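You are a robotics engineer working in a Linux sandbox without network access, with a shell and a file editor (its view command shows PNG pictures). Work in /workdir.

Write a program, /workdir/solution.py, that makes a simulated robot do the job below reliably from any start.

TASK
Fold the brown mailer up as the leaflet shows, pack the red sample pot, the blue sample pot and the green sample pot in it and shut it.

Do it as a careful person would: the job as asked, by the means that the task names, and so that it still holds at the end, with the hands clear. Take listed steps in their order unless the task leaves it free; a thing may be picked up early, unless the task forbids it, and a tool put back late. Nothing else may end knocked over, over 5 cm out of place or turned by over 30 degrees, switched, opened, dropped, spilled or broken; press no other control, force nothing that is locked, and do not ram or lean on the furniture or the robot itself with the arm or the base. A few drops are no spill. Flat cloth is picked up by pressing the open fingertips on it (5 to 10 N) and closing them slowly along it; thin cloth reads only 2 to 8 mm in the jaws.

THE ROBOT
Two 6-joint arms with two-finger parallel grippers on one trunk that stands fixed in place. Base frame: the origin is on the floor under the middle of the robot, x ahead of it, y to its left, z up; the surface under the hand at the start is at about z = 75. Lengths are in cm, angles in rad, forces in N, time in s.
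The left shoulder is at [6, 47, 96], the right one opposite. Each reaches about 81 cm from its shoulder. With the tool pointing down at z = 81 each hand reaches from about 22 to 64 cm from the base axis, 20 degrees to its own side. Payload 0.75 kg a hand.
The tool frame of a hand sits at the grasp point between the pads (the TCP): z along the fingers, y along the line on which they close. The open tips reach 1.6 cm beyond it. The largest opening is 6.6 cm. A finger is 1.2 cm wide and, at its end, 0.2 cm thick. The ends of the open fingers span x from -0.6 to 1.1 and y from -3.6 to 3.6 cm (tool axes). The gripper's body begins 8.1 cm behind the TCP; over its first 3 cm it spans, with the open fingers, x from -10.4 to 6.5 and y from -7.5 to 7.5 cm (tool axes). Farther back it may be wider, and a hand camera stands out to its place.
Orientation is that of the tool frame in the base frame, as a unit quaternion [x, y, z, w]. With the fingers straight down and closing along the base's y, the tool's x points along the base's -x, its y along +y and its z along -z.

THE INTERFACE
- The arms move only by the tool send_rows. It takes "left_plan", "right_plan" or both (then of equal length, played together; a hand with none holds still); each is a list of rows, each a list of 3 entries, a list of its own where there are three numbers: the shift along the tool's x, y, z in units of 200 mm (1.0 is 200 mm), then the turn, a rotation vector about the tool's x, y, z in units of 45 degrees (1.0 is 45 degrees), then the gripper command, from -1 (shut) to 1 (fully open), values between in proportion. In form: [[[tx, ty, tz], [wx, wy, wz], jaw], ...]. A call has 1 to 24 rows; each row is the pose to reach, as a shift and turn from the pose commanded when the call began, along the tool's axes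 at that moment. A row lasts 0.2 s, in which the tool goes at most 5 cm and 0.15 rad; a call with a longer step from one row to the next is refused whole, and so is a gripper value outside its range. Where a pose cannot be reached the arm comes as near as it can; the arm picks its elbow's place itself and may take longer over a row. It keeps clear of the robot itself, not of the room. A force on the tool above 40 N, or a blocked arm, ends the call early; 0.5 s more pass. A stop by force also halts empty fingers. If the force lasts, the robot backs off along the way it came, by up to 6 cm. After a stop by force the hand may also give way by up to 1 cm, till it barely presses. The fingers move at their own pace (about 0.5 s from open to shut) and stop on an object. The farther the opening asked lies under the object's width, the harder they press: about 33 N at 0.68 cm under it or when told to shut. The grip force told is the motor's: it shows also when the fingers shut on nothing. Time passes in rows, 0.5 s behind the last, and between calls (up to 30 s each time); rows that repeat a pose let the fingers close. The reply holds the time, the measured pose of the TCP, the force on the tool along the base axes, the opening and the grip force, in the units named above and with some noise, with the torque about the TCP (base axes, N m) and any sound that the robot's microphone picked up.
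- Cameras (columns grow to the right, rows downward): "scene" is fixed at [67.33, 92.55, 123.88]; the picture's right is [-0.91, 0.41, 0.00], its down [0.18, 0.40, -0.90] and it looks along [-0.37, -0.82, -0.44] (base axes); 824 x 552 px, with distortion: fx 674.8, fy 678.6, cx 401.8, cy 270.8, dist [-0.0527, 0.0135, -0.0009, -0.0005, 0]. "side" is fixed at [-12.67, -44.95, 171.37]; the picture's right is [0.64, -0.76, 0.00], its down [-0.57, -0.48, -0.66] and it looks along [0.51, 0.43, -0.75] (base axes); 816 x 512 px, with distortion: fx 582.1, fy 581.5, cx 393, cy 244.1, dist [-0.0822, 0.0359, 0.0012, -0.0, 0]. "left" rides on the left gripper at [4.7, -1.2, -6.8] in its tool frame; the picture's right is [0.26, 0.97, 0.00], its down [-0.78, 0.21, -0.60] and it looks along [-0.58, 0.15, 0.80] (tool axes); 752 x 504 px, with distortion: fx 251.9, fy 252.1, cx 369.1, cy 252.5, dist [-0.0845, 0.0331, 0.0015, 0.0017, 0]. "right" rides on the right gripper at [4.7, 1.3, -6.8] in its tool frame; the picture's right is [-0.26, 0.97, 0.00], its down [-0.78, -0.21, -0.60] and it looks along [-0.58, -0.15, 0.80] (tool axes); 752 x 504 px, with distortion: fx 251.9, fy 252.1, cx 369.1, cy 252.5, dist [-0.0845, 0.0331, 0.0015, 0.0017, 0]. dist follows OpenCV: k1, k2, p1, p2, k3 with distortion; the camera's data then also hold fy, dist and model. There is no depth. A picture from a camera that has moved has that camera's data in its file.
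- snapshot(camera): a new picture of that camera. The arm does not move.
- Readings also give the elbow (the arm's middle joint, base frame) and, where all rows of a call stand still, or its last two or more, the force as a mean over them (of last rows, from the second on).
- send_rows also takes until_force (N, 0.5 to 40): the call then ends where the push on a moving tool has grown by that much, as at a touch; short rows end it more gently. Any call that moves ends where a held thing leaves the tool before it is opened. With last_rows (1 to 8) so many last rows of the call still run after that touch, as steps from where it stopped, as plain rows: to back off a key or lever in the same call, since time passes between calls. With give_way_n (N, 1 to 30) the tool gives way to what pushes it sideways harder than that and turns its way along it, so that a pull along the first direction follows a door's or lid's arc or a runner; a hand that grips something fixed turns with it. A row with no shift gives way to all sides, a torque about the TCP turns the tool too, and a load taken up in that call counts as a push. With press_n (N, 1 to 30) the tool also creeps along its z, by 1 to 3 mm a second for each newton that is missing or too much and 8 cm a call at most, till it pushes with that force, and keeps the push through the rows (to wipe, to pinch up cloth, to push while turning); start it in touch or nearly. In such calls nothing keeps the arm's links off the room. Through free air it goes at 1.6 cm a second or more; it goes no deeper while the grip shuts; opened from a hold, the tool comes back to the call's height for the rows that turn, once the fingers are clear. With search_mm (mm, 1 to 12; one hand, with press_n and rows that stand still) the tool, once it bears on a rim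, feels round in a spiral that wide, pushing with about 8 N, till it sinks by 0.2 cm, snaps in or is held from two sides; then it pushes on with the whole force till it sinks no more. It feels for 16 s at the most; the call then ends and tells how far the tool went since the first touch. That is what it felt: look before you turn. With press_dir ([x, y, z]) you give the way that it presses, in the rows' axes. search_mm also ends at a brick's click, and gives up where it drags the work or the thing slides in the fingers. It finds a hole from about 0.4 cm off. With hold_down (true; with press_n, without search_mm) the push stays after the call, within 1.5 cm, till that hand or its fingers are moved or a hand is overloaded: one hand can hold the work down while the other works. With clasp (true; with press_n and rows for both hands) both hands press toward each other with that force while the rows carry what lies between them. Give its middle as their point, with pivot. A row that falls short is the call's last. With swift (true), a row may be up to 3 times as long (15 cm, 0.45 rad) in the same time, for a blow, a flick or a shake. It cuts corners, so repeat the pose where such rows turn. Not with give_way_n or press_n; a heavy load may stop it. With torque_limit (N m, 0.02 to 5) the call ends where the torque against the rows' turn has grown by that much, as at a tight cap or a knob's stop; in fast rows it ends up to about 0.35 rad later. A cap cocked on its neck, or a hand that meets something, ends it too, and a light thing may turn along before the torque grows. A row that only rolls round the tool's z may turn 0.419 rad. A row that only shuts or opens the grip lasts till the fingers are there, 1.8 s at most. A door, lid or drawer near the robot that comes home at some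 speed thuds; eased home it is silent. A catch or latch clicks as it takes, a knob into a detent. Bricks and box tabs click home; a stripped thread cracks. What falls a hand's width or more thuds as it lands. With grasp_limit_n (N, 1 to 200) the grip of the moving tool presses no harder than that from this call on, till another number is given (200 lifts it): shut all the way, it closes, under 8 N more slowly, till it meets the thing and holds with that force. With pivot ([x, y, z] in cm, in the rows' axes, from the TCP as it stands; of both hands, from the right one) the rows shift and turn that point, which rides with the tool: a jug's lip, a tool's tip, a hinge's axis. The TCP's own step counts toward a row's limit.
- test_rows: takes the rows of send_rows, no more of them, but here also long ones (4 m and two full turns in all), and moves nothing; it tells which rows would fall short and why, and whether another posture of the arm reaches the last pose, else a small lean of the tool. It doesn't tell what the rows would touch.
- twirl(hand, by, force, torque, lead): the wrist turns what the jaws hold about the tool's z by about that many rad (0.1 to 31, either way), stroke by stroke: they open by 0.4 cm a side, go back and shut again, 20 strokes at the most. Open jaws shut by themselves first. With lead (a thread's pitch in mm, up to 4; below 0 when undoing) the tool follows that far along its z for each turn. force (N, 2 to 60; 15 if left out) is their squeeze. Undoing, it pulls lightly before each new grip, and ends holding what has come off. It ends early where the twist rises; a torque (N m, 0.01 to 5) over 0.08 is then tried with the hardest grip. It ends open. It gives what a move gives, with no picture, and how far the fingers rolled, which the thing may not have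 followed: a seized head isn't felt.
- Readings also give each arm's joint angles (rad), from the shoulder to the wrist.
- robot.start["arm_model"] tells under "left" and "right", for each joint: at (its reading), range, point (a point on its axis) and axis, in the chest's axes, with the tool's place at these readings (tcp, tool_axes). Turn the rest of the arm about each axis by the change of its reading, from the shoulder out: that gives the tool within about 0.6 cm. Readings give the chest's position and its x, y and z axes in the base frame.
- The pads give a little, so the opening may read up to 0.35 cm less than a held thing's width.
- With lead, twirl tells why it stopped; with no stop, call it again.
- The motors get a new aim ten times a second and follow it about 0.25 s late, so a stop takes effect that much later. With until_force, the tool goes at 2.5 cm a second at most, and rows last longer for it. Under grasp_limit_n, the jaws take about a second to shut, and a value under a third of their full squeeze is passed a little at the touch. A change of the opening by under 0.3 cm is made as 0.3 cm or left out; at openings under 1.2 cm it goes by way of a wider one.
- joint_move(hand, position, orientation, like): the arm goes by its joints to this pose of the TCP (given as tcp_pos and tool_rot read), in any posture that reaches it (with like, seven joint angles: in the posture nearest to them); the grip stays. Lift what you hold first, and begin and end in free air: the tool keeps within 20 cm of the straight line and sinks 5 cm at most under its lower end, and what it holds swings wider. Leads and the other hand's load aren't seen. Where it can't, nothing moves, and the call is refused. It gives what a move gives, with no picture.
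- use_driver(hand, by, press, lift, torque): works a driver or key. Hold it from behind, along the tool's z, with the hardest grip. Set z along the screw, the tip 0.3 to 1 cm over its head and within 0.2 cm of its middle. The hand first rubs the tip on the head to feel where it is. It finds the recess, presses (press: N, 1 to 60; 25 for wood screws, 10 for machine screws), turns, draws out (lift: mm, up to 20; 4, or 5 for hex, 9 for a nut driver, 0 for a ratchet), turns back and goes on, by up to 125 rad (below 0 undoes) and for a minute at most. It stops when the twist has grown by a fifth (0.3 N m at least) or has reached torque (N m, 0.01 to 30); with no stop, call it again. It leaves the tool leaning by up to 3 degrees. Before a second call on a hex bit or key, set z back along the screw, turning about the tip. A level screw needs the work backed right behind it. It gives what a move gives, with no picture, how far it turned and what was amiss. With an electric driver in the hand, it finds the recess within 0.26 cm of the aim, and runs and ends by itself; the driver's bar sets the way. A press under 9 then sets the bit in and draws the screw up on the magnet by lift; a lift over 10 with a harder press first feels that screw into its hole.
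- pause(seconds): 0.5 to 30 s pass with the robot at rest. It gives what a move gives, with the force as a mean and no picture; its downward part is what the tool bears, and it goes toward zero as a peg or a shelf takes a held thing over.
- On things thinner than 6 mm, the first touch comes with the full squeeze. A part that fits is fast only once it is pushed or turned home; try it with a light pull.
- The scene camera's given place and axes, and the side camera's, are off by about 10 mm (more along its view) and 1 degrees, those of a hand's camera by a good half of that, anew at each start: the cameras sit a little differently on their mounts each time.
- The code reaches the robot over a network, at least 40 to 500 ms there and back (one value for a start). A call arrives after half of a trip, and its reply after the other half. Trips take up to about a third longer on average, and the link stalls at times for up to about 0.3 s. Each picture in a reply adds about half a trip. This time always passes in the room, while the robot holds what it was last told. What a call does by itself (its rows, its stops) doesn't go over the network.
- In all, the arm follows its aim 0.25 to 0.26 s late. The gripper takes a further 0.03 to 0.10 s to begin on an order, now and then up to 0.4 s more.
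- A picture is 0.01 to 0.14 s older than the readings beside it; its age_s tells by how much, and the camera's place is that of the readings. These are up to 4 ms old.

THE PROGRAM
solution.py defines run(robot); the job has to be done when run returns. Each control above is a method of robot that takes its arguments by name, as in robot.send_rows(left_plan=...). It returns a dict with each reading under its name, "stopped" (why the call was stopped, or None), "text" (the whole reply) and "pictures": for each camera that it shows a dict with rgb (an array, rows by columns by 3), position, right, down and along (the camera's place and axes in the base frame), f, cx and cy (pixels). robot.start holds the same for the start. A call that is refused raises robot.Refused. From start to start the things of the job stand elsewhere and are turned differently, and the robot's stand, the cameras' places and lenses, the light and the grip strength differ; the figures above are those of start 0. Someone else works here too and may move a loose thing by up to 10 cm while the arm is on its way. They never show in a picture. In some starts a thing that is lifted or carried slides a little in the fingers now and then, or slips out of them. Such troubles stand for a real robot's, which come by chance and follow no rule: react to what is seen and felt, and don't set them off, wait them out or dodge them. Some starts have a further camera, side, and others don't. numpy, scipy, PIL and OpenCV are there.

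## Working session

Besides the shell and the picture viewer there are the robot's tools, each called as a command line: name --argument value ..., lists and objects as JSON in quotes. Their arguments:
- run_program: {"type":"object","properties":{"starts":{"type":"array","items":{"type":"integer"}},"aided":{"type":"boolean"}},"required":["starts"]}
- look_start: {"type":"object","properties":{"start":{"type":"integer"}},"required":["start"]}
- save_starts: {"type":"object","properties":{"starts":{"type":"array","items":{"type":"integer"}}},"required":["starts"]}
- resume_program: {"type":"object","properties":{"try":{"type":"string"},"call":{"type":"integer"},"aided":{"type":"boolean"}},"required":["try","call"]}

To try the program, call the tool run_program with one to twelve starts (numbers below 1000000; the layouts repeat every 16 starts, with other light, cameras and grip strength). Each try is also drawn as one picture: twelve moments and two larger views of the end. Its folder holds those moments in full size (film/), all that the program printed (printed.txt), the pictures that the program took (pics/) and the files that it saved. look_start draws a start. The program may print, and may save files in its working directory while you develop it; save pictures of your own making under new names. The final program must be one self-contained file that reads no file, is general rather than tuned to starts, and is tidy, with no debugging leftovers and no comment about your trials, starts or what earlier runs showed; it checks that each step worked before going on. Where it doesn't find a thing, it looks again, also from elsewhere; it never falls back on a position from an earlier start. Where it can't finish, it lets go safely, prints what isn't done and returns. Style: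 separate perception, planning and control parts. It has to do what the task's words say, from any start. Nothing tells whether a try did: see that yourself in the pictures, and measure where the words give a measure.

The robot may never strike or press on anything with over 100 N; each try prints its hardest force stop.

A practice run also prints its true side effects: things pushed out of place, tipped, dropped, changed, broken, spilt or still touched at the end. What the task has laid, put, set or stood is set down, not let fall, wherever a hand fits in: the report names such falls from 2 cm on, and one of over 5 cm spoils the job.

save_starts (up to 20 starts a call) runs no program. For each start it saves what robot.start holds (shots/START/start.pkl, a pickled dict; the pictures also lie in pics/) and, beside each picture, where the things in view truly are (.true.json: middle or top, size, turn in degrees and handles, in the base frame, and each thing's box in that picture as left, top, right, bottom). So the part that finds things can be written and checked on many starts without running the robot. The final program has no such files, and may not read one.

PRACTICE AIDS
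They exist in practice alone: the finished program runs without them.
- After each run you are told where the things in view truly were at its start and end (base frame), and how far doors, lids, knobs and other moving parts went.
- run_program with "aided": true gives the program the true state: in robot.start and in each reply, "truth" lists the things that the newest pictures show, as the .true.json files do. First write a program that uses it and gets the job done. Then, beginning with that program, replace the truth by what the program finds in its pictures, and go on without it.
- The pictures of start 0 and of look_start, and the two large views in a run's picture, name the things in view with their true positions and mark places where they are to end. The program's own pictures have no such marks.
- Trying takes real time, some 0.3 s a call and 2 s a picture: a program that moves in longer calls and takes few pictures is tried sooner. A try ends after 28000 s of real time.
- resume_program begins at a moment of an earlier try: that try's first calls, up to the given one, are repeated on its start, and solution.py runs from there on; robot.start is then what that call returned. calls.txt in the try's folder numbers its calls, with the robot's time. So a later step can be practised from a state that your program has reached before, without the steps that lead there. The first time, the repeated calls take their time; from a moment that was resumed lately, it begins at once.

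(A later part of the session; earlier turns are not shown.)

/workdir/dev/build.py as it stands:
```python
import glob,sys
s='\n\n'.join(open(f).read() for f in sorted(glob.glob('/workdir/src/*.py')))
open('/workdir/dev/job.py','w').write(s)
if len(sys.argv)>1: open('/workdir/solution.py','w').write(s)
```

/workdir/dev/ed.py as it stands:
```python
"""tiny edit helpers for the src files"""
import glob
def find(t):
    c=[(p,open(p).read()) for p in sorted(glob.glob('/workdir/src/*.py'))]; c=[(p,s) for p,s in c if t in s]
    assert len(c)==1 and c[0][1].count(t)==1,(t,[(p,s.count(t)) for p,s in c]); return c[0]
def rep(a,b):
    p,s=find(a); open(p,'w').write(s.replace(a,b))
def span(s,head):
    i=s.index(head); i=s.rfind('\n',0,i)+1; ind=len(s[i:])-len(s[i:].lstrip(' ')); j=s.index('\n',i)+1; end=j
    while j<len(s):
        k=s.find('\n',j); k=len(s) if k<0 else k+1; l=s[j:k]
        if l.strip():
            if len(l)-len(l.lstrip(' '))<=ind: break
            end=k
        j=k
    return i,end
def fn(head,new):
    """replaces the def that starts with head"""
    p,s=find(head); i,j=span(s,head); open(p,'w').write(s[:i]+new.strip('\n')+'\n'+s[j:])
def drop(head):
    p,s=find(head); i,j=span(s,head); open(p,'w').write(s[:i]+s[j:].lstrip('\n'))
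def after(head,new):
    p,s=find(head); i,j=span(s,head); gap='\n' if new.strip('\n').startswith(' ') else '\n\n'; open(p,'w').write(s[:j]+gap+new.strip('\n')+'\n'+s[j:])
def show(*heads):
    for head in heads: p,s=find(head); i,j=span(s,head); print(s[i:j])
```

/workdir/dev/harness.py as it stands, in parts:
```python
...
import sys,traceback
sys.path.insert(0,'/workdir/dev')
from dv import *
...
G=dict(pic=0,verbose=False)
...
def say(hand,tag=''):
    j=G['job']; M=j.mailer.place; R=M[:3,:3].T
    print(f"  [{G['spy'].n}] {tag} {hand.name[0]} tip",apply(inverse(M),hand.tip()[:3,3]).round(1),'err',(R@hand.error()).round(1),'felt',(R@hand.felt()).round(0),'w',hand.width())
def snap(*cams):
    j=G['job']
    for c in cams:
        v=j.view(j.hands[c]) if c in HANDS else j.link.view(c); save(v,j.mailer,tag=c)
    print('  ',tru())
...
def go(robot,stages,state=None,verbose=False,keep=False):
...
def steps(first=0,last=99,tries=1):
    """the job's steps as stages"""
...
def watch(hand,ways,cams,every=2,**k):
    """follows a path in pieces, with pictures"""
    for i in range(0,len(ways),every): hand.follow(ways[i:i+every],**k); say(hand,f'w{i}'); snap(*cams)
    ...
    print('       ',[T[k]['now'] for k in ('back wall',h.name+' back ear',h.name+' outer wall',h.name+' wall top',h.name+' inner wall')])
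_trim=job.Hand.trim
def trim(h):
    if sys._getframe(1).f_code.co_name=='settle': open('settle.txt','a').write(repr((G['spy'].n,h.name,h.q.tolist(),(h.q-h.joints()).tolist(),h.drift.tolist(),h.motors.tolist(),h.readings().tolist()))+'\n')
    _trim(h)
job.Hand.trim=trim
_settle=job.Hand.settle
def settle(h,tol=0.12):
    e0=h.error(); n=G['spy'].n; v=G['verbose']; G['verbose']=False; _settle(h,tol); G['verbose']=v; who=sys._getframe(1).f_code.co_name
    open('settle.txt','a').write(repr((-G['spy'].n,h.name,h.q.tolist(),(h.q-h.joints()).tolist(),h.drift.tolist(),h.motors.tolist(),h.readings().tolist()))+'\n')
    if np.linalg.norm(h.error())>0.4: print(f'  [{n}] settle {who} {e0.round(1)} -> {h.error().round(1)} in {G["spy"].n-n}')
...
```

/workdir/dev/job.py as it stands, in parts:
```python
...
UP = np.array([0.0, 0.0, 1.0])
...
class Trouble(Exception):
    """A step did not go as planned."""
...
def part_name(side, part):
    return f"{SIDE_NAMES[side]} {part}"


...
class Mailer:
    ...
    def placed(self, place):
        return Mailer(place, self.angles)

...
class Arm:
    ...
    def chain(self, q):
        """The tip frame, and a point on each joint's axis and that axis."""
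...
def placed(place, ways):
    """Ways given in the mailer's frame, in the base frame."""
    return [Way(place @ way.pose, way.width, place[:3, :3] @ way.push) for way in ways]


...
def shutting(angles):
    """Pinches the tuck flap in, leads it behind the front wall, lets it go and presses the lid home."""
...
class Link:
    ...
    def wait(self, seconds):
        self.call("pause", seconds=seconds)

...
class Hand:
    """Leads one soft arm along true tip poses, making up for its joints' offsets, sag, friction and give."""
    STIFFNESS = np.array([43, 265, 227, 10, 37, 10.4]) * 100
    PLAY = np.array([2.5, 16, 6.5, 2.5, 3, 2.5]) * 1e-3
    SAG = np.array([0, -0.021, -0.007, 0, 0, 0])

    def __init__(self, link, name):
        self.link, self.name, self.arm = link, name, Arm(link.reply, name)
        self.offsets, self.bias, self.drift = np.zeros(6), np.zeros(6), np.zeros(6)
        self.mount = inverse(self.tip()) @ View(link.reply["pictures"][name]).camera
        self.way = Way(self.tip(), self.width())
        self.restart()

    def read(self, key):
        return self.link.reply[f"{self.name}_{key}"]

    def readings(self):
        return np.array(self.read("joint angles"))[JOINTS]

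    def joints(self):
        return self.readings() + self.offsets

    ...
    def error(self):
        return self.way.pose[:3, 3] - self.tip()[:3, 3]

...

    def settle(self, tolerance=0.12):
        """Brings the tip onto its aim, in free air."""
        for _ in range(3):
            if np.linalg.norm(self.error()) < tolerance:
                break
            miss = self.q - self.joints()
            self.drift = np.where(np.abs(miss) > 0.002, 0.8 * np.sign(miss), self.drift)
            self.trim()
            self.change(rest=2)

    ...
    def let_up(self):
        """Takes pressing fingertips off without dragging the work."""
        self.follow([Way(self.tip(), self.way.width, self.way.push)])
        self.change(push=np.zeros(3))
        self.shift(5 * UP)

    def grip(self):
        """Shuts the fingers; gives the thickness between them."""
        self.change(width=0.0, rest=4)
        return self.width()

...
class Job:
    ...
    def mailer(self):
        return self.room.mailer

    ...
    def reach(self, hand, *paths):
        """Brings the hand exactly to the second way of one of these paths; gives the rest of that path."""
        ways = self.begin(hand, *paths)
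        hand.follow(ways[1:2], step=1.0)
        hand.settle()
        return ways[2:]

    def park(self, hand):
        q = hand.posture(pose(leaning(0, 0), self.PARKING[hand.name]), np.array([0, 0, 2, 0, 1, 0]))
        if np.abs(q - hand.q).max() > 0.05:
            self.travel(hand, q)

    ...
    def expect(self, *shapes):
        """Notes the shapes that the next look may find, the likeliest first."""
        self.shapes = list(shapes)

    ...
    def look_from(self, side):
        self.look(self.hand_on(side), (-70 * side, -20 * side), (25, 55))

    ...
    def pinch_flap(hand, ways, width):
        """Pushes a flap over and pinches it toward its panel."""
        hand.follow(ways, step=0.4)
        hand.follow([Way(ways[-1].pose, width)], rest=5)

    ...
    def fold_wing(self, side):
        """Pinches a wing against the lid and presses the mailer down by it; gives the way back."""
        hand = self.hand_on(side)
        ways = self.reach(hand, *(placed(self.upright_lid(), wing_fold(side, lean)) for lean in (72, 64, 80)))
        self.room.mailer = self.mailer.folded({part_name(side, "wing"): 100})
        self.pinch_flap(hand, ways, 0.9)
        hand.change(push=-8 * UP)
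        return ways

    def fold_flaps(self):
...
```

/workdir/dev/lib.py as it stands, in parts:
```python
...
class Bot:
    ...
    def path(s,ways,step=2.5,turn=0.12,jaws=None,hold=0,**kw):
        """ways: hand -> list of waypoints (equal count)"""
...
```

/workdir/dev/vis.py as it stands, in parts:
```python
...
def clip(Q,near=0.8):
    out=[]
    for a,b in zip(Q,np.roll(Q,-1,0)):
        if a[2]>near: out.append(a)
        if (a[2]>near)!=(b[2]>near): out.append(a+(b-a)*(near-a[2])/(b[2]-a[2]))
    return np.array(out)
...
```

```bash
cd /workdir && python3 - <<'E'
import sys; sys.path.insert(0,'dev')
from ed import *
show('def flap_fold','def wing_fold','def lid_hold','def tuck_roll','def corner_pinch','def lid_push','def shutting','def tray_shape')
E
sed -n 1,80p src/b_model.py
```

```text
def flap_fold(hinge, outward, inward, R, crease):
    """One fingertip pushes a flap over, while the other keeps behind the panel that it hangs on."""
    ways = []
    for angle in range(-40, 141, 15):
        (c, s), radius = cos_sin(angle), np.interp(angle, [95, 140], [4.0, 3.0])
        offset = radius * s + np.interp(angle, [70, 110], [-0.35, 0.2])
        width = max(1.4, offset + np.interp(angle, [100, 135], [1.2, 0.4]))
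        push = crease_moment(max(angle, 0), crease) / radius * (inward * max(c, 0) - outward * s)
        ways.append(Way(pose(R, hinge + outward * radius * c + inward * (offset - width / 2)), width, push))
    return [*approach(ways[0], 5), *ways[1:]]

def wing_fold(side, lean=72):
    return flap_fold(LID_FOOT + [0, side * WING_HINGE, 6.3], np.array([0, side, 0]), np.array([-1, 0, 0]),
                     leaning(-90 * side, lean), crease=10.3)

def lid_hold(side, lean=75):
    """The hand on this side takes the upright lid between its fingers, past the flat wing."""
    return approach(Way(pose(leaning(-90 * side, lean), LID_FOOT + [0, side * (WING_HINGE - 1.5), 6]), 4.0), 8.5)

def tuck_roll(lean=84):
    """The left hand takes the tuck flap from the side, turns it about its crease and half way back, and leaves."""
    crease = LID_FOOT + LID * UP
    grasp = Way(pose(leaning(-90, lean, 180), crease + [0, 5.8, 2.9]), 4.0)
    turns = [Way(turn_about(crease, [0, -1, 0], angle) @ grasp.pose, 0.0) for angle in (*range(0, 136, 15), 115, 95, 75)]
    return [*approach(grasp, 5), *turns, approach(turns[-1]._replace(width=3.5), 4)[0]]

def corner_pinch(angles, spare=0.0):
    """The fingers over the corner between the lid and the tuck flap; on an upright lid they come from the left."""
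    frames, crease = Mailer(np.eye(4), angles).frames, PANELS["tuck"].hinge
    on_lid, on_tuck = (apply(frames[name], crease + [way, 0, -CARD / 2]) for name, way in (("lid", -3.2), ("tuck", 3.2)))
    middle = (on_lid + on_tuck) / 2
    R = fingers_along(middle - apply(frames["lid"], crease), on_lid - on_tuck)
    R = R @ rot_y(np.radians(np.interp(angles["lid"], [0, 65], [-42, 0])))
    along, across = frames["lid"][:3, 0], frames["lid"][:3, 2]
    push = across * crease_moment(max(angles["lid"], 0), 16.5) / 10 - along * np.interp(angles["lid"], [30, 65], [4, 0])
    return Way(pose(R, middle), min(np.linalg.norm(on_lid - on_tuck) + spare, OPEN), push)

def lid_push(lid, lean, width, force):
    """One fingertip on the lid, the other out in front of it."""
    frame = Mailer(np.eye(4), {"back": 90, "lid": lid}).frames["lid"]
    R, (c, s) = leaning(0, lean, 90), cos_sin(lean)
    pad = apply(frame, PANELS["tuck"].hinge + [-3.2, 0, -CARD / 2])
    return Way(pose(R, pad - np.array([c, 0, s]) * width / 2), width, frame[:3, 2] * force)

def shutting(angles):
    """Pinches the tuck flap in, leads it behind the front wall, lets it go and presses the lid home."""
    over = corner_pinch(angles, spare=1.2)._replace(push=np.zeros(3))
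    ways = [*approach(over, 5), *(corner_pinch(angles | {"tuck": tuck}) for tuck in np.linspace(angles["tuck"], 120, 4))]
    ways += [corner_pinch({"back": np.interp(lid, [0, 30], [angles["back"], 90]), "lid": lid, "tuck": 120})
             for lid in range(10, 71, 10)]
    return ways + [lid_push(*station) for station in ((72, 28, 4.2, 3), (73, 18, 6.2, 3), (80, 15, 6.4, 4), (90, 15, 6.4, 8))]

def tray_shape():
    """The creases once the four walls stand and are locked."""
    shape = {"front": 90, "back": 90, "lid": 0}
    for side in SIDE_NAMES:
        shape |= strip_shape(side, 90, 270) | {ear_name(end, side): 90 for end in END_NAMES}
    return shape

# ======================================================================================
# Models: the mailer and the robot
# ======================================================================================
# The mailer's frame lies under the middle of its base: u toward the lid, v to the left.
# A side is +1 (left) or -1 (right); an end is +1 (back, with the lid) or -1 (front).

CARD = 0.3
HALF_DEPTH, HALF_WIDTH, WALL = 5.9, 9.0, 6.3
STRIP_HINGE, STRIP_TOP, INNER_WALL = 9.3, 0.7, 6.1
EAR, LID, TUCK, WING, WING_HINGE = 5.3, 11.45, 5.55, 5.25, 8.25
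POT_RADIUS, POT_HEIGHT, BOARD = 1.9, 3.4, 0.5
LABEL = [(14, -6), (22, -6), (22, 6), (14, 6)]
SIDE_NAMES, END_NAMES = {1: "left", -1: "right"}, {1: "back", -1: "front"}

Panel = namedtuple("Panel", "parent hinge axis corners rim along fill")


def ear_name(end, side):
    return f"{SIDE_NAMES[side]} {END_NAMES[end]} ear"


def part_name(side, part):
    return f"{SIDE_NAMES[side]} {part}"


def make_panel(parent, hinge, outward, corners):
    corners = np.array(corners, float)
    rim, along = [], []
    for a, b in zip(corners, np.roll(corners, -1, 0)):
        count = max(1, round(np.linalg.norm(b - a) / 0.5))
        for i in range(count):
            rim += [[*(a + (b - a) * (i + 0.5) / count), z] for z in (-CARD / 2, CARD / 2)]
            along += [[*unit(b - a), 0]] * 2
    return Panel(parent, np.array([*hinge, 0.0]), np.array([outward[1], -outward[0], 0.0]), corners,
                 np.array(rim), np.array(along), at_height(polygon_grid(corners, 0.9), 0))


def make_panels():
    """The blank as it lies flat; each panel hangs on its parent by a crease."""
    def rectangle(u0, u1, v0, v1):
        return [(u0, v0), (u1, v0), (u1, v1), (u0, v1)]
    ear = [(6.3, 9.0), (11.9, 9.0), (11.9, 11.5), (10.3, 14.3), (6.3, 14.3)]
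    wing = [(12.6, 8.25), (22.9, 8.25), (21.2, 13.5), (17.6, 13.55), (16.0, 12.65), (14.6, 11.6), (13.4, 10.1)]
    tuck = [(23.65, -7.7), (27.6, -7.7), (28.7, -7.2), (29.2, -6.2),
            (29.2, 6.2), (28.7, 7.2), (27.6, 7.7), (23.65, 7.7)]
    panels = {"base": make_panel(None, (0, 0), (1, 0), rectangle(-5.9, 5.9, -9.3, 9.3)),
              "front": make_panel("base", (-5.9, 0), (-1, 0), rectangle(-12.2, -5.9, -9, 9)),
              "back": make_panel("base", (5.9, 0), (1, 0), rectangle(5.9, 12.2, -9, 9)),
              "lid": make_panel("back", (12.2, 0), (1, 0), rectangle(12.2, 23.65, -8.25, 8.25)),
              "tuck": make_panel("lid", (23.65, 0), (1, 0), tuck)}
    for side in SIDE_NAMES:
        outer, top, inner = (part_name(side, part) for part in ("outer", "top", "inner"))
        parts = [(ear_name(end, side), END_NAMES[end], 9.0, np.multiply(ear, (end, 1))) for end in END_NAMES]
        parts += [(part_name(side, "wing"), "lid", 8.25, wing),
                  (outer, "base", 9.3, rectangle(-6.05, 6.05, 9.3, 15.6)),
                  (top, outer, 15.6, rectangle(-5.45, 5.45, 15.6, 16.3)),
                  (inner, top, 16.3, rectangle(-5.45, 5.45, 16.3, 22.4))]
        for name, parent, hinge, corners in parts:
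            panels[name] = make_panel(parent, (0, hinge * side), (0, side), np.multiply(corners, (1, side)))
    return panels


PANELS = make_panels()


def carried_by(hinge, name):
    """Whether a panel moves with a crease."""
    return name is not None and (name == hinge or carried_by(hinge, PANELS[name].parent))


class Mailer:
    """Where the mailer stands and how far each crease is folded."""

    def __init__(self, place, angles=None):
        self.place = place
        self.angles = {name: 0.0 for name in PANELS} | (angles or {})
        self.frames = {"base": place @ pose(np.eye(3), UP * CARD / 2)}
        for name, panel in PANELS.items():
            if panel.parent:
                self.frames[name] = self.frames[panel.parent] @ turn_about(panel.hinge, panel.axis, self.angles[name])
```

```bash
cd /workdir && ls runs/*/settle.txt && python3 - <<'E'
import glob,numpy as np
np.set_printoptions(precision=1,suppress=True,linewidth=200)
for f in sorted(glob.glob('runs/*/settle.txt')):
    print(f)
    prev=None
    for l in open(f):
        n,h,q,miss,drift,mot,rd=eval(l); miss=np.array(miss)*1e3; mot=np.array(mot)*1e3; rd=np.array(rd)*1e3
        s=f'{n:5d} {h[0]} miss {miss} dr {np.array(drift)}'
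        if prev is not None: s+=f' cmd {mot-prev[0]} moved {rd-prev[1]}'
        print(s); prev=(mot,rd) if n>0 else None
E
```

```text
runs/065_start3/settle.txt
runs/065_start3/settle.txt
  590 r miss [-0.8  1.  -9.4  0.5 -0.5 -0.1] dr [ 1.   1.  -0.8  1.   1.   1. ]
  591 r miss [-0.8 -6.   8.6  0.5 -0.5 -5.1] dr [ 1.  -0.8  0.8  1.   1.  -0.8] cmd [-0.8  1.  -8.1  0.5 -0.5 -0.1] moved [  0.   7. -18.   0.   0.   5.]
  592 r miss [-2.8 -6.   4.6 -2.5 -0.5  6.9] dr [-0.8 -0.8  0.8 -0.8  1.   0.8] cmd [ -0.8 -34.8  19.    0.5  -0.5  -9.6] moved [  2.   0.   4.   3.   0. -12.]
 -593 r miss [ 3.2 -6.  -3.4  2.5 -0.5  1.9] dr [-0.8 -0.8  0.8 -0.8  1.   0.8] cmd [-7.3 -6.   4.6 -6.9 -0.5 10.9] moved [-6.  0.  8. -5.  0.  5.]
  600 l miss [-4.4 -1.4 -6.3 -8.6 -2.5  1.8] dr [-0.8  1.  -0.8 -0.8 -0.8 -1. ]
  601 l miss [ 0.6 -3.4 -3.3  2.4 -2.5  3.8] dr [-0.8 -0.8 -0.8  0.8 -0.8  0.8] cmd [ -8.9  -1.4  -5.  -13.1  -1.9   1.8] moved [ -5.   2.  -3. -11.   0.  -2.]
  602 l miss [ 0.6  0.6  1.7 -4.6  4.5 -3.2] dr [-0.8 -0.8 -0.8 -0.8  0.8 -0.8] cmd [  0.6 -32.2  -3.3   6.4  -2.5   8.3] moved [ 0. -4. -5.  7. -7.  7.]
 -603 l miss [ 0.6  2.6  1.7  5.4  2.5 -2.2] dr [-0.8 -0.8 -0.8 -0.8  0.8 -0.8] cmd [ 0.6  0.6  1.7 -8.6  9.3 -7.2] moved [  0.  -2.   0. -10.   2.  -1.]
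 -617 l miss [-2.  -0.8 -0.5 -5.5  3.2 -0.3] dr [ 1.  1. -1.  1.  1. -1.]
 -628 r miss [-0.6 -0.4 -1.6 -1.8  3.  -5.1] dr [ 1.  1. -1.  1.  1.  1.]
```

```bash
cd /workdir && cat > tmp/e1.py <<'E'
import sys; sys.path.insert(0,'/workdir/dev')
from ed import *
fn('def settle(self','''
    def settle(self, tolerance=0.15):
        """Brings the tip onto its aim, in free air, by the joints that count most in its error."""
        if np.linalg.norm(self.error()) > tolerance:
            self.link.wait(0.5)
        for _ in range(3):
            if np.linalg.norm(self.error()) < tolerance:
                break
            T, points, axes = self.arm.chain(self.q)
            levers = np.linalg.norm(np.cross(axes, T[:3, 3] - points), axis=1) + 3
            miss = self.q - self.joints()
            miss *= np.abs(miss) * levers > tolerance / 2
            self.drift = np.where(miss, self.TURNING * np.sign(miss), self.drift)
            self.bias = self.bias + 0.85 * miss
            self.change(rest=3)
''')
rep('''    SAG = np''','''    TURNING = np.array([0.6, 1.0, 0.8, 0.3, 0.5, 0.3])
    SAG = np''')
rep('''        self.pinch_flap(hand, ways, 0.9)
        hand.change(push=-8 * UP)''','''        self.pinch_flap(hand, ways, 0.9)
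        if hand.grip() < 0.4:
            raise Trouble(f"the {part_name(side, 'wing')} is not between the fingers")
        hand.change(push=-8 * UP)''')
E
python3 tmp/e1.py && python3 dev/build.py && python3 - <<'E'
s=open('/workdir/dev/harness.py').read()
s=s.replace("def settle(h,tol=0.12):","def settle(h,tol=0.15):")
s=s.replace("""_trim=job.Hand.trim
def trim(h):
    if sys._getframe(1).f_code.co_name=='settle': open('settle.txt','a').write(repr((G['spy'].n,h.name,h.q.tolist(),(h.q-h.joints()).tolist(),h.drift.tolist(),h.motors.tolist(),h.readings().tolist()))+'\\n')
    _trim(h)
job.Hand.trim=trim
""","""_change=job.Hand.change
def change(h,*a,**k):
    if sys._getframe(1).f_code.co_name=='settle': open('settle.txt','a').write(repr((G['spy'].n,h.name,h.q.tolist(),(h.q-h.joints()).tolist(),h.drift.tolist(),h.motors.tolist(),h.readings().tolist()))+'\\n')
    _change(h,*a,**k)
job.Hand.change=change
""")
open('/workdir/dev/harness.py','w').write(s)
E
cat > solution.py <<'E'
import sys; sys.path.insert(0,'/workdir/dev')
from harness import *
def run(robot):
    go(robot,[loud]+steps(13,13)+["j.park(L)","j.look_from(1)"],state='/workdir/runs/063_start3/s579.pkl',keep=True)
E
```

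```text
(no output)
```

resume_program --try "063_start3" --call 579 --aided true

```text
start 3: the program ran to its end; ended at 1281 s after 80 calls; force stops 0; side effects: none; picture: runs/066_start3/film.png
truly, at the start (base frame, cm): brown mailer middle [41.7, 22.1, 75.1], turned -90.0 degrees; red sample pot middle [27.2, -13.0, 77.2], turned -84.0 degrees; brown mailer inside top [42.1, 22.1, 75.3], turned -90.0 degrees; blue sample pot middle [34.6, -12.2, 77.2], turned -84.0 degrees; green sample pot middle [42.1, -11.4, 77.2], turned -84.0 degrees; sample board middle [34.6, -12.2, 75.2], turned -84.0 degrees; brown mailer front wall middle [32.7, 22.1, 75.1], turned to 0.0 degrees (shut 90.0, open 0.0); brown mailer left front ear middle [32.7, 33.7, 75.1], turned to -0.0 degrees (shut 90.0, open 0.0); brown mailer right inner wall middle [41.7, 2.7, 75.1], turned to 0.0 degrees (shut 90.0, open 0.0); brown mailer right front ear middle [32.8, 10.4, 75.1], turned to -0.0 degrees (shut 90.0, open 0.0); brown mailer left outer wall middle [41.6, 34.6, 75.1], turned to -0.0 degrees (shut 90.0, open 0.0); brown mailer right outer wall middle [41.7, 9.6, 75.1], turned to -0.0 degrees (shut 90.0, open 0.0); brown mailer right wall top middle [41.7, 6.1, 75.1], turned to 0.0 degrees (shut 90.0, open 0.0); brown mailer back wall middle [50.7, 22.1, 75.1], turned to -0.0 degrees (shut 90.0, open 0.0); brown mailer left wall top middle [41.6, 38.1, 75.1], turned to 0.0 degrees (shut 90.0, open 0.0); old toothbrush middle [48.0, -31.0, 75.8], turned -86.0 degrees
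truly, at the end (base frame, cm): brown mailer middle [32.8, 16.1, 75.1], turned -75.0 degrees; red sample pot middle [36.1, 13.6, 77.0], turned -21.0 degrees; brown mailer inside top [33.2, 16.2, 75.3], turned -75.0 degrees; blue sample pot middle [34.4, 19.6, 77.0], turned -1.0 degrees; green sample pot middle [31.5, 15.5, 77.0], turned -82.0 degrees; brown mailer tuck flap middle [35.7, 16.9, 93.7], turned to 72.8 degrees (shut 90.0, open 0.0); brown mailer left lid wing middle [34.2, 24.4, 87.2], turned to 103.3 degrees (shut 90.0, open 0.0); brown mailer left wall top middle [30.5, 24.8, 81.5], turned to 82.0 degrees (shut 90.0, open 0.0); brown mailer lid middle [38.4, 17.6, 87.2], turned to -0.2 degrees (shut 90.0, open 0.0); brown mailer left outer wall middle [30.4, 25.1, 78.3], turned to 89.6 degrees (shut 90.0, open 0.0); brown mailer left inner wall middle [30.6, 24.4, 78.4], turned to 97.3 degrees (shut 90.0, open 0.0); brown mailer right lid wing middle [38.2, 9.6, 87.2], turned to 103.6 degrees (shut 90.0, open 0.0); brown mailer front wall middle [27.1, 14.6, 78.3], turned to 90.0 degrees (shut 90.0, open 0.0); sample board middle [34.6, -12.2, 75.2], turned -84.0 degrees; brown mailer back wall middle [38.5, 17.6, 78.3], turned to 90.7 degrees (shut 90.0, open 0.0); brown mailer right wall top middle [35.1, 7.4, 81.5], turned to 79.9 degrees (shut 90.0, open 0.0)
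truly, parts that move: brown mailer front wall turns from 90 (shut) to 0 (open) degrees: 0 at the start, 0 to 90 on the way, 90 at the end; brown mailer left front ear turns from 90 (shut) to 0 (open) degrees: -0 at the start, -0 to 89.5 on the way, 89.5 at the end; brown mailer right inner wall turns from 90 (shut) to 0 (open) degrees: 0 at the start, 0 to 99.4 on the way, 99.4 at the end; brown mailer right front ear turns from 90 (shut) to 0 (open) degrees: -0 at the start, -0 to 89.5 on the way, 89.5 at the end; brown mailer left outer wall turns from 90 (shut) to 0 (open) degrees: -0 at the start, -0 to 89.6 on the way, 89.6 at the end; brown mailer right outer wall turns from 90 (shut) to 0 (open) degrees: -0 at the start, -0 to 89.7 on the way, 89.6 at the end; brown mailer right wall top turns from 90 (shut) to 0 (open) degrees: 0 at the start, 0 to 80.2 on the way, 79.9 at the end; brown mailer back wall turns from 90 (shut) to 0 (open) degrees: -0 at the start, -0 to 91.2 on the way, 90.7 at the end
```

```bash
cd /workdir && sed -E 's/ (lbe|lfe|rbe|rfe|lo|lt|li|ro|rt|ri)=[0-9]*//g' runs/066_start3/log.txt | cut -c1-220 | tail -60; ls runs/066_start3/*.pkl runs/066_start3/o*.jpg
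```

```text
== loud done: call 580 t=1120 cpu=0
  place [32.71 15.33 12.79]
  [581] change l tip [-1.4 -0.1  8.9] err [ 0.1  0.1 -0.2] felt [ 1. -1. -1.] w 6.6
  [585] look#1 m=1.00 e=186 [32.8 15.4 12.8] z75.1 tilt [-0.  0.] front=91 back=91 | TRUE [32.6, 15.4, 75.1] 12.0 tilt0 front=90 back=90
  [586] change r tip [-13.7 -33.5  26.5] err [ 0.2  0.3 -0.5] felt [0. 0. 1.] w 4.01
  [590] reach r tip [ 5.6 -6.9 12.2] err [0.1 0.1 0.2] felt [ 1.  1. -0.] w 4.01
  [593] change r tip [ 5.7 -6.7 12.4] err [ 0.  -0.1  0. ] felt [ 0.  0. -0.] w 0.19
  [593] grip F=33 r tip [ 5.7 -6.7 12.4] err [ 0.  -0.1  0. ] felt [ 0.  0. -0.] w 0.19
  [594] change r tip [ 5.5 -6.8 12.5] err [ 0.3  0.1 -0. ] felt [-0. -1. -4.] w 0.19
  [595] change l tip [ 0.7  3.7 26.1] err [ 0.  -0.2 -0.3] felt [ 1. -1. -1.] w 4.01
  [599] reach l tip [ 5.6  5.8 20.6] err [ 0.1 -0.   0.2] felt [-0.  0. -0.] w 4.01
  [604] change l tip [ 5.5  5.7 20.7] err [0.2 0.1 0.1] felt [0. 0. 0.] w 0.19
  [604] grip F=33 l tip [ 5.5  5.7 20.7] err [0.2 0.1 0.1] felt [0. 0. 0.] w 0.19
  [606] roll_tuck l tip [ 3.4  5.7 15.7] err [0.3 0.1 0.1] felt [0. 0. 1.] w 0.19
  [608] roll_tuck l tip [ 2.7  5.6 18.5] err [0.2 0.2 0.1] felt [ 0.  1. -1.] w 0.19
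   hand rot err [0.  0.3 0.4] fit tilt [-0.  0.] z 75.0 w 0.19 33.7
   TRUE [33.0, 15.3, 75.2] 11.0 tilt0 front=90 back=90 lid=3 tuck=72 lw=-7
  [610] let_go l tip [ 2.7  5.6 18.5] err [ 0.  -0.   0.1] felt [-0.  0.  0.] w 0.19
  [611] change l tip [ 2.6  5.6 18.5] err [0.1 0.  0. ] felt [ 0. -0. -0.] w 3.48
  [612] shift l tip [ 2.5  9.5 18.8] err [-0.1  0.1 -0.2] felt [-0.  0.  1.] w 3.48
  [613] change l tip [ 2.4  9.6 18.9] err [-0.1  0.  -0.3] felt [ 0. -0.  1.] w 1.39
  [617] reach l tip [ 9.2 11.3 12.8] err [ 0.1  0.1 -0. ] felt [ 0. -0.  0.] w 1.39
  [619] pinch_fla l tip [ 4.   5.1 13.1] err [ 0.8  0.8 -0.3] felt [ 0. -0.  0.] w 2.52
  [620] pinch_fla l tip [ 4.6  5.8 12.8] err [ 0.2  0.2 -0.1] felt [ 1. -0. -1.] w 0.89
  [621] change l tip [ 4.7  5.8 12.8] err [ 0.2  0.2 -0.1] felt [ 1.  0. -1.] w 0.5
  [621] grip F=24 l tip [ 4.7  5.8 12.8] err [ 0.2  0.2 -0.1] felt [ 1.  0. -1.] w 0.5
  [622] change l tip [ 4.6  5.8 12.8] err [ 0.3  0.1 -0. ] felt [ 1. -0. -7.] w 0.48
   hand rot err [ 2.9  3.  -1.7] fit tilt [-0.  0.] z 75.0 w 0.19 33.2
   TRUE [32.6, 14.9, 75.1] 15.0 tilt0 front=90 back=90 lid=2 tuck=73 lw=172
  [624] let_go r tip [ 5.3 -6.8 12.4] err [ 0.1 -0.1 -0.1] felt [-0. -0.  0.] w 0.19
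  [625] change r tip [ 5.3 -6.8 12.6] err [ 0.  -0.2 -0.2] felt [ 0. -0. -1.] w 3.48
  [626] shift r tip [  5.4 -15.4  14.6] err [-0.  -0.1  0.5] felt [-1. -1.  0.] w 3.48
  [627] change r tip [  5.4 -15.4  14.6] err [ 0.  -0.1  0.5] felt [-1. -1.  0.] w 1.39
  [629] reach r tip [  9.3 -11.3  12.8] err [ 0. -0. -0.] felt [1. 0. 0.] w 1.39
  [631] pinch_fla r tip [ 2.8 -3.8 13.3] err [ 2.1 -2.1 -0.6] felt [-0.  1.  0.] w 2.54
  [632] pinch_fla r tip [ 4.7 -5.7 12.8] err [ 0.2 -0.3 -0.1] felt [ 0. -0.  0.] w 0.91
  [633] change r tip [ 4.7 -5.7 12.7] err [ 0.2 -0.3  0.1] felt [-0. -1.  0.] w 0.53
  [633] grip F=33 r tip [ 4.7 -5.7 12.7] err [ 0.2 -0.3  0.1] felt [-0. -1.  0.] w 0.53
  [634] change r tip [ 4.5 -5.8 12.7] err [ 0.4 -0.2 -0. ] felt [ 0. -1. -3.] w 0.5
  [635] pinched F=23.8 l tip [ 4.3  6.  12.6] err [ 0.6 -0.   0.1] felt [ 2. -2. -6.] w 0.48
   TRUE [32.1, 15.1, 75.2] 13.0 tilt0 front=90 back=91 lid=3 tuck=73 lw=172 rw=172
  [637] leave_fla l tip [ 4.9  6.  12.7] err [-0. -0.  0.] felt [ 0. -1.  1.] w 2.5
  [638] leave_fla l tip [ 4.4  7.8 12.8] err [-0.1  0.1 -0.1] felt [-0.  1.  1.] w 5.16
  [639] shift l tip [ 4.4 12.6 14.3] err [-0.1  0.  -0. ] felt [ 0. -0. -0.] w 5.16
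  [639] pinched F=33.7 r tip [ 4.6 -5.9 12.8] err [ 0.3 -0.  -0. ] felt [ 0. -0. -3.] w 0.48
   TRUE [32.4, 15.3, 75.2] 11.0 tilt0 front=90 back=91 lid=3 tuck=73 lw=104 rw=172
  [641] leave_fla r tip [ 5. -6. 12.] err [-0.2  0.1  0.7] felt [0. 0. 0.] w 2.5
  [642] leave_fla r tip [ 4.5 -7.9 12.2] err [-0.2  0.   0.6] felt [-0. -0.  0.] w 5.21
  [643] shift r tip [  4.4 -12.7  13.8] err [-0.1  0.1  0.5] felt [-1. -0.  0.] w 5.21
  [644] change r tip [  4.3 -12.8  13.6] err [0.  0.1 0.7] felt [-0. -0.  0.] w 6.6
  [647] change l tip [ 4.1 12.7 14.4] err [ 0.2  0.  -0.2] felt [ 1. -1. -1.] w 6.58
  [652] look#6 m=1.00 e=306 [32.9 16.  15.6] z75.1 tilt [-0.   0.1] front=88 back=92 lid=-2 tuck=72 lw=110 rw=105 | TRUE [32.8, 16.1, 75.1] 15.0 tilt0 front=90 back=91 tuck=73 lw=103 rw=104
== step13 done: call 653 t=1272 cpu=3
== j.park(L) done: call 655 t=1276 cpu=0
  [658] look#7 m=1.00 e=340 [32.9 16.1 15.4] z75.1 tilt [-0.   0.1] front=88 back=93 lid=-2 tuck=72 lw=110 rw=105 | TRUE [32.8, 16.1, 75.1] 15.0 tilt0 front=90 back=91 tuck=73 lw=103 rw=104
== j.look_from(1) done: call 659 t=1281 cpu=0
runs/066_start3/look001.pkl
runs/066_start3/look006.pkl
runs/066_start3/look007.pkl
runs/066_start3/o001.jpg
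runs/066_start3/o002.jpg
runs/066_start3/o003.jpg
runs/066_start3/o004.jpg
runs/066_start3/o005.jpg
runs/066_start3/o006.jpg
runs/066_start3/o007.jpg
runs/066_start3/s580.pkl
runs/066_start3/s653.pkl
runs/066_start3/s655.pkl
runs/066_start3/s659.pkl
```

View /workdir/runs/066_start3/film.png

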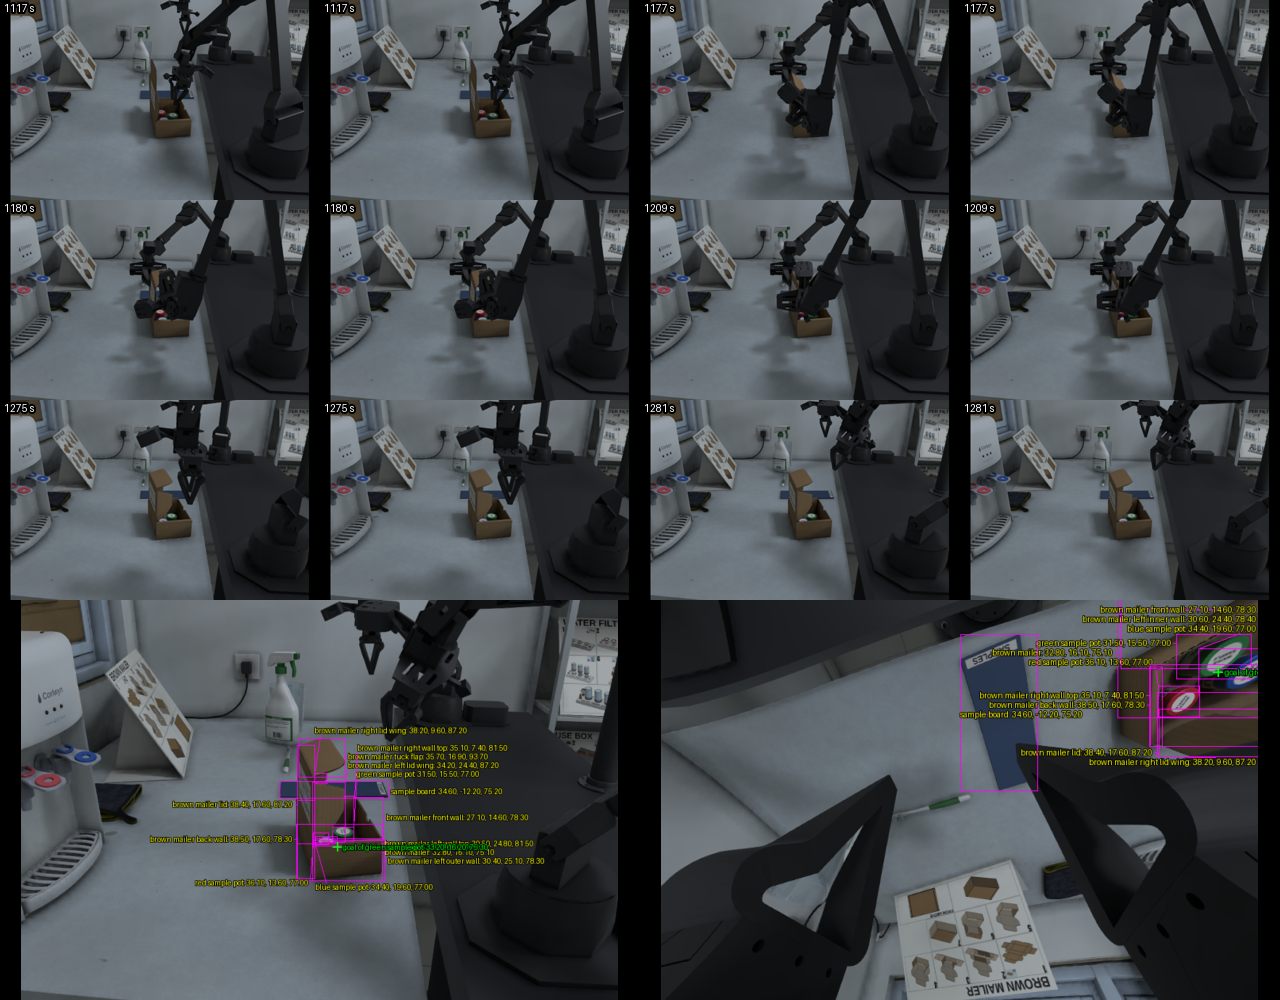

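```bash
cd /workdir && cat > solution.py <<'E'
import sys; sys.path.insert(0,'/workdir/dev')
from harness import *
def a(j):
    L=j.left; ways=j.reach(L, placed(j.mailer.place, shutting(j.mailer.angles)))
    snap('scene','left')
    watch(L,ways[:4],['scene'],2,step=0.5,turn=0.06)
    watch(L,ways[4:8],['scene'],2,step=0.5,turn=0.06)
    watch(L,ways[8:],['scene'],1,step=0.5,turn=0.06)
    j.link.wait(25); say(L,'held'); snap('scene','left')
    L.let_up()
    j.expect(*({"back": 90, "lid": lid, "tuck": tuck} for lid, tuck in ((90, 90), (70, 95), (45, 72), (20, 72))))
    j.look_from(1)
def run(robot):
    go(robot,[loud,a],state='/workdir/runs/066_start3/s659.pkl',keep=True)
E
```

```text
(no output)
```

resume_program --try "066_start3" --call 659 --aided true

```text
start 3: the program ran to its end; ended at 1351 s after 41 calls; force stops 0; side effects: none; picture: runs/067_start3/film.png
truly, at the start (base frame, cm): brown mailer middle [41.7, 22.1, 75.1], turned -90.0 degrees; red sample pot middle [27.2, -13.0, 77.2], turned -84.0 degrees; brown mailer inside top [42.1, 22.1, 75.3], turned -90.0 degrees; blue sample pot middle [34.6, -12.2, 77.2], turned -84.0 degrees; green sample pot middle [42.1, -11.4, 77.2], turned -84.0 degrees; sample board middle [34.6, -12.2, 75.2], turned -84.0 degrees; brown mailer front wall middle [32.7, 22.1, 75.1], turned to 0.0 degrees (shut 90.0, open 0.0); brown mailer left front ear middle [32.7, 33.7, 75.1], turned to -0.0 degrees (shut 90.0, open 0.0); brown mailer right inner wall middle [41.7, 2.7, 75.1], turned to 0.0 degrees (shut 90.0, open 0.0); brown mailer right front ear middle [32.8, 10.4, 75.1], turned to -0.0 degrees (shut 90.0, open 0.0); brown mailer left outer wall middle [41.6, 34.6, 75.1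], turned to -0.0 degrees (shut 90.0, open 0.0); brown mailer right outer wall middle [41.7, 9.6, 75.1], turned to -0.0 degrees (shut 90.0, open 0.0); brown mailer right wall top middle [41.7, 6.1, 75.1], turned to 0.0 degrees (shut 90.0, open 0.0); brown mailer back wall middle [50.7, 22.1, 75.1], turned to -0.0 degrees (shut 90.0, open 0.0); brown mailer left wall top middle [41.6, 38.1, 75.1], turned to 0.0 degrees (shut 90.0, open 0.0); old toothbrush middle [48.0, -31.0, 75.8], turned -86.0 degrees
truly, at the end (base frame, cm): brown mailer middle [32.4, 16.0, 75.1], turned -75.0 degrees; red sample pot middle [35.8, 13.3, 77.0], turned -21.0 degrees; brown mailer inside top [32.8, 16.1, 75.3], turned -75.0 degrees; blue sample pot middle [33.9, 19.8, 77.0], turned -1.0 degrees; green sample pot middle [31.1, 15.5, 77.0], turned -82.0 degrees; brown mailer left wall top middle [30.0, 24.7, 81.5], turned to 82.1 degrees (shut 90.0, open 0.0); brown mailer lid middle [32.4, 16.0, 81.2], turned to 91.1 degrees (shut 90.0, open 0.0); brown mailer left lid wing middle [30.4, 23.4, 78.9], turned to 103.1 degrees (shut 90.0, open 0.0); brown mailer left front ear middle [26.8, 23.8, 78.2], turned to 89.5 degrees (shut 90.0, open 0.0); brown mailer front wall middle [26.6, 14.4, 78.3], turned to 89.2 degrees (shut 90.0, open 0.0); brown mailer left inner wall middle [30.1, 24.3, 78.4], turned to 97.2 degrees (shut 90.0, open 0.0); brown mailer tuck flap middle [26.9, 14.5, 78.2], turned to 88.5 degrees (shut 90.0, open 0.0); brown mailer left outer wall middle [30.0, 25.0, 78.3], turned to 89.6 degrees (shut 90.0, open 0.0); brown mailer right wall top middle [34.7, 7.3, 81.5], turned to 79.8 degrees (shut 90.0, open 0.0); brown mailer back wall middle [38.0, 17.5, 78.3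], turned to 91.2 degrees (shut 90.0, open 0.0); brown mailer right lid wing middle [34.4, 8.6, 78.9], turned to 103.1 degrees (shut 90.0, open 0.0)
truly, parts that move: brown mailer front wall turns from 90 (shut) to 0 (open) degrees: 0 at the start, 0 to 90 on the way, 89.2 at the end; brown mailer left front ear turns from 90 (shut) to 0 (open) degrees: -0 at the start, -0 to 89.5 on the way, 89.5 at the end; brown mailer right inner wall turns from 90 (shut) to 0 (open) degrees: 0 at the start, 0 to 99.5 on the way, 99.5 at the end; brown mailer right front ear turns from 90 (shut) to 0 (open) degrees: -0 at the start, -0 to 89.5 on the way, 89.5 at the end; brown mailer left outer wall turns from 90 (shut) to 0 (open) degrees: -0 at the start, -0 to 89.6 on the way, 89.6 at the end; brown mailer right outer wall turns from 90 (shut) to 0 (open) degrees: -0 at the start, -0 to 89.7 on the way, 89.6 at the end; brown mailer right wall top turns from 90 (shut) to 0 (open) degrees: 0 at the start, 0 to 80.2 on the way, 79.8 at the end; brown mailer back wall turns from 90 (shut) to 0 (open) degrees: -0 at the start, -0 to 91.2 on the way, 91.2 at the end
```

```bash
cd /workdir && sed -E 's/ (lbe|lfe|rbe|rfe|lo|lt|li|ro|rt|ri)=[0-9]*//g' runs/067_start3/log.txt | cut -c1-220 | grep -v watch | tail -60; python3 - <<'E'
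import cv2,glob,numpy as np
fs=sorted(glob.glob('/workdir/runs/067_start3/pics/*scene.png'))
print(len(fs))
ims=[cv2.resize(cv2.imread(f)[140:400,330:590],(320,320)) for f in fs][-12:]
while len(ims)%4: ims.append(ims[0]*0)
cv2.imwrite('/workdir/tmp/m.png',np.clip(np.vstack([np.hstack(ims[i:i+4]) for i in range(0,len(ims),4)])*1.6,0,255).astype('uint8'))
E
```

```text
== loud done: call 660 t=1282 cpu=0
  [661] change l tip [-5.5 13.6 26.6] err [ 0.1 -0.1 -0.4] felt [ 1. -1. -1.] w 6.58
  [664] reach l tip [ 4.1 -0.  16.8] err [ 0.  0. -0.] felt [ 0. -0. -1.] w 6.58
   TRUE [32.8, 16.1, 75.1] 15.0 tilt0 front=90 back=91 tuck=73 lw=103 rw=104
  [667] w0 l tip [ 3.7  0.6 15.4] err [ 0.3 -0.6  1.1] felt [ 1. -1. -1.] w 4.75
   TRUE [32.6, 16.2, 75.1] 15.0 tilt0 front=90 back=91 lid=6 tuck=106 lw=103 rw=103
  [669] w2 l tip [ 3.8  0.4 15.5] err [ 0.4 -0.4  0. ] felt [ 2. -2. -4.] w 3.53
   TRUE [33.2, 16.1, 75.2] 15.0 tilt0 front=90 back=90 lid=9 tuck=115 lw=103 rw=103
  [671] w0 l tip [ 1.1  0.3 14.4] err [ 0.2 -0.3  0.1] felt [ 1. -1. -1.] w 3.48
   TRUE [33.3, 16.1, 75.1] 15.0 tilt0 front=90 back=90 lid=26 tuck=115 lw=103 rw=103
  [673] w2 l tip [-1.   0.3 12.3] err [ 0.  -0.3  0.2] felt [ 1. -2. -3.] w 3.48
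   TRUE [33.4, 16.1, 75.1] 15.0 tilt0 front=90 back=91 lid=42 tuck=115 lw=103 rw=103
  [675] w0 l tip [-2.1  0.3 10.9] err [ 0.2 -0.3  0.4] felt [-0.  0.  3.] w 3.5
   TRUE [33.4, 16.2, 75.1] 15.0 tilt0 front=90 back=91 lid=53 tuck=114 lw=103 rw=103
  [677] w1 l tip [-3.3  0.2  9.4] err [ 0.6 -0.2  0.5] felt [ 0. -1. -0.] w 3.48
   TRUE [33.0, 16.1, 75.1] 15.0 tilt0 front=90 back=91 lid=63 tuck=111 lw=103 rw=103
  [679] w2 l tip [-3.9  0.2  7.7] err [ 0.7 -0.2  0.6] felt [ 0. -0.  0.] w 3.5
   TRUE [32.9, 16.1, 75.1] 15.0 tilt0 front=90 back=91 lid=73 tuck=108 lw=103 rw=103
  [681] w3 l tip [-4.5  0.4  7.5] err [ 0.8 -0.4  0.6] felt [ 0. -2. -1.] w 4.25
   TRUE [32.8, 16.2, 75.1] 15.0 tilt0 front=90 back=91 lid=76 tuck=101 lw=103 rw=103
  [683] w4 l tip [-5.8  0.3  7.5] err [ 0.9 -0.3  0.6] felt [ 1. -1. -1.] w 6.19
   TRUE [32.4, 16.0, 75.1] 15.0 tilt0 front=90 back=91 lid=76 tuck=101 lw=103 rw=103
  [685] w5 l tip [-6.1  0.3  6.7] err [ 0.8 -0.3  0.5] felt [ 0. -1. -1.] w 6.19
   TRUE [32.4, 16.0, 75.1] 15.0 tilt0 front=90 back=91 lid=82 tuck=97 lw=103 rw=103
  [687] w6 l tip [-6.1  0.4  5.4] err [ 0.7 -0.4  0.4] felt [ 1. -1. -3.] w 6.19
   TRUE [32.4, 16.0, 75.1] 15.0 tilt0 front=89 back=91 lid=91 tuck=88 lw=103 rw=103
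  [689] held l tip [-6.1  0.3  5.4] err [ 0.7 -0.3  0.4] felt [ 0. -0. -2.] w 6.22
   TRUE [32.4, 16.0, 75.1] 15.0 tilt0 front=89 back=91 lid=92 tuck=88 lw=103 rw=103
   hand rot err [-0.3 -1.5 -1.4] fit tilt [-0.   0.1] z 75.0 w 6.22 1.4
   TRUE [32.4, 16.0, 75.1] 15.0 tilt0 front=89 back=91 lid=92 tuck=88 lw=103 rw=103
  [693] let_up l tip [-6.2  0.3  5.4] err [ 0.1  0.  -0. ] felt [-0. -0. -5.] w 6.31
  [694] change l tip [-6.2  0.3  5.4] err [ 0.1  0.  -0.1] felt [ 0. -0. -0.] w 6.19
  [695] shift l tip [-6.3  0.5 10. ] err [ 0.2 -0.2  0.3] felt [ 1. -2.  0.] w 6.19
  [696] change l tip [-6.3  0.5 10.1] err [ 0.2 -0.1  0.3] felt [ 1. -2. -0.] w 6.58
  [699] look#17 m=1.00 e=316 [32.5 16.1 15.5] z75.1 tilt [-0.   0.1] front=88 back=92 lid=80 tuck=93 lw=110 rw=105 | TRUE [32.4, 16.0, 75.1] 15.0 tilt0 front=89 back=91 lid=91 tuck=88 lw=103 rw=103
== a done: call 700 t=1351 cpu=2
14
```

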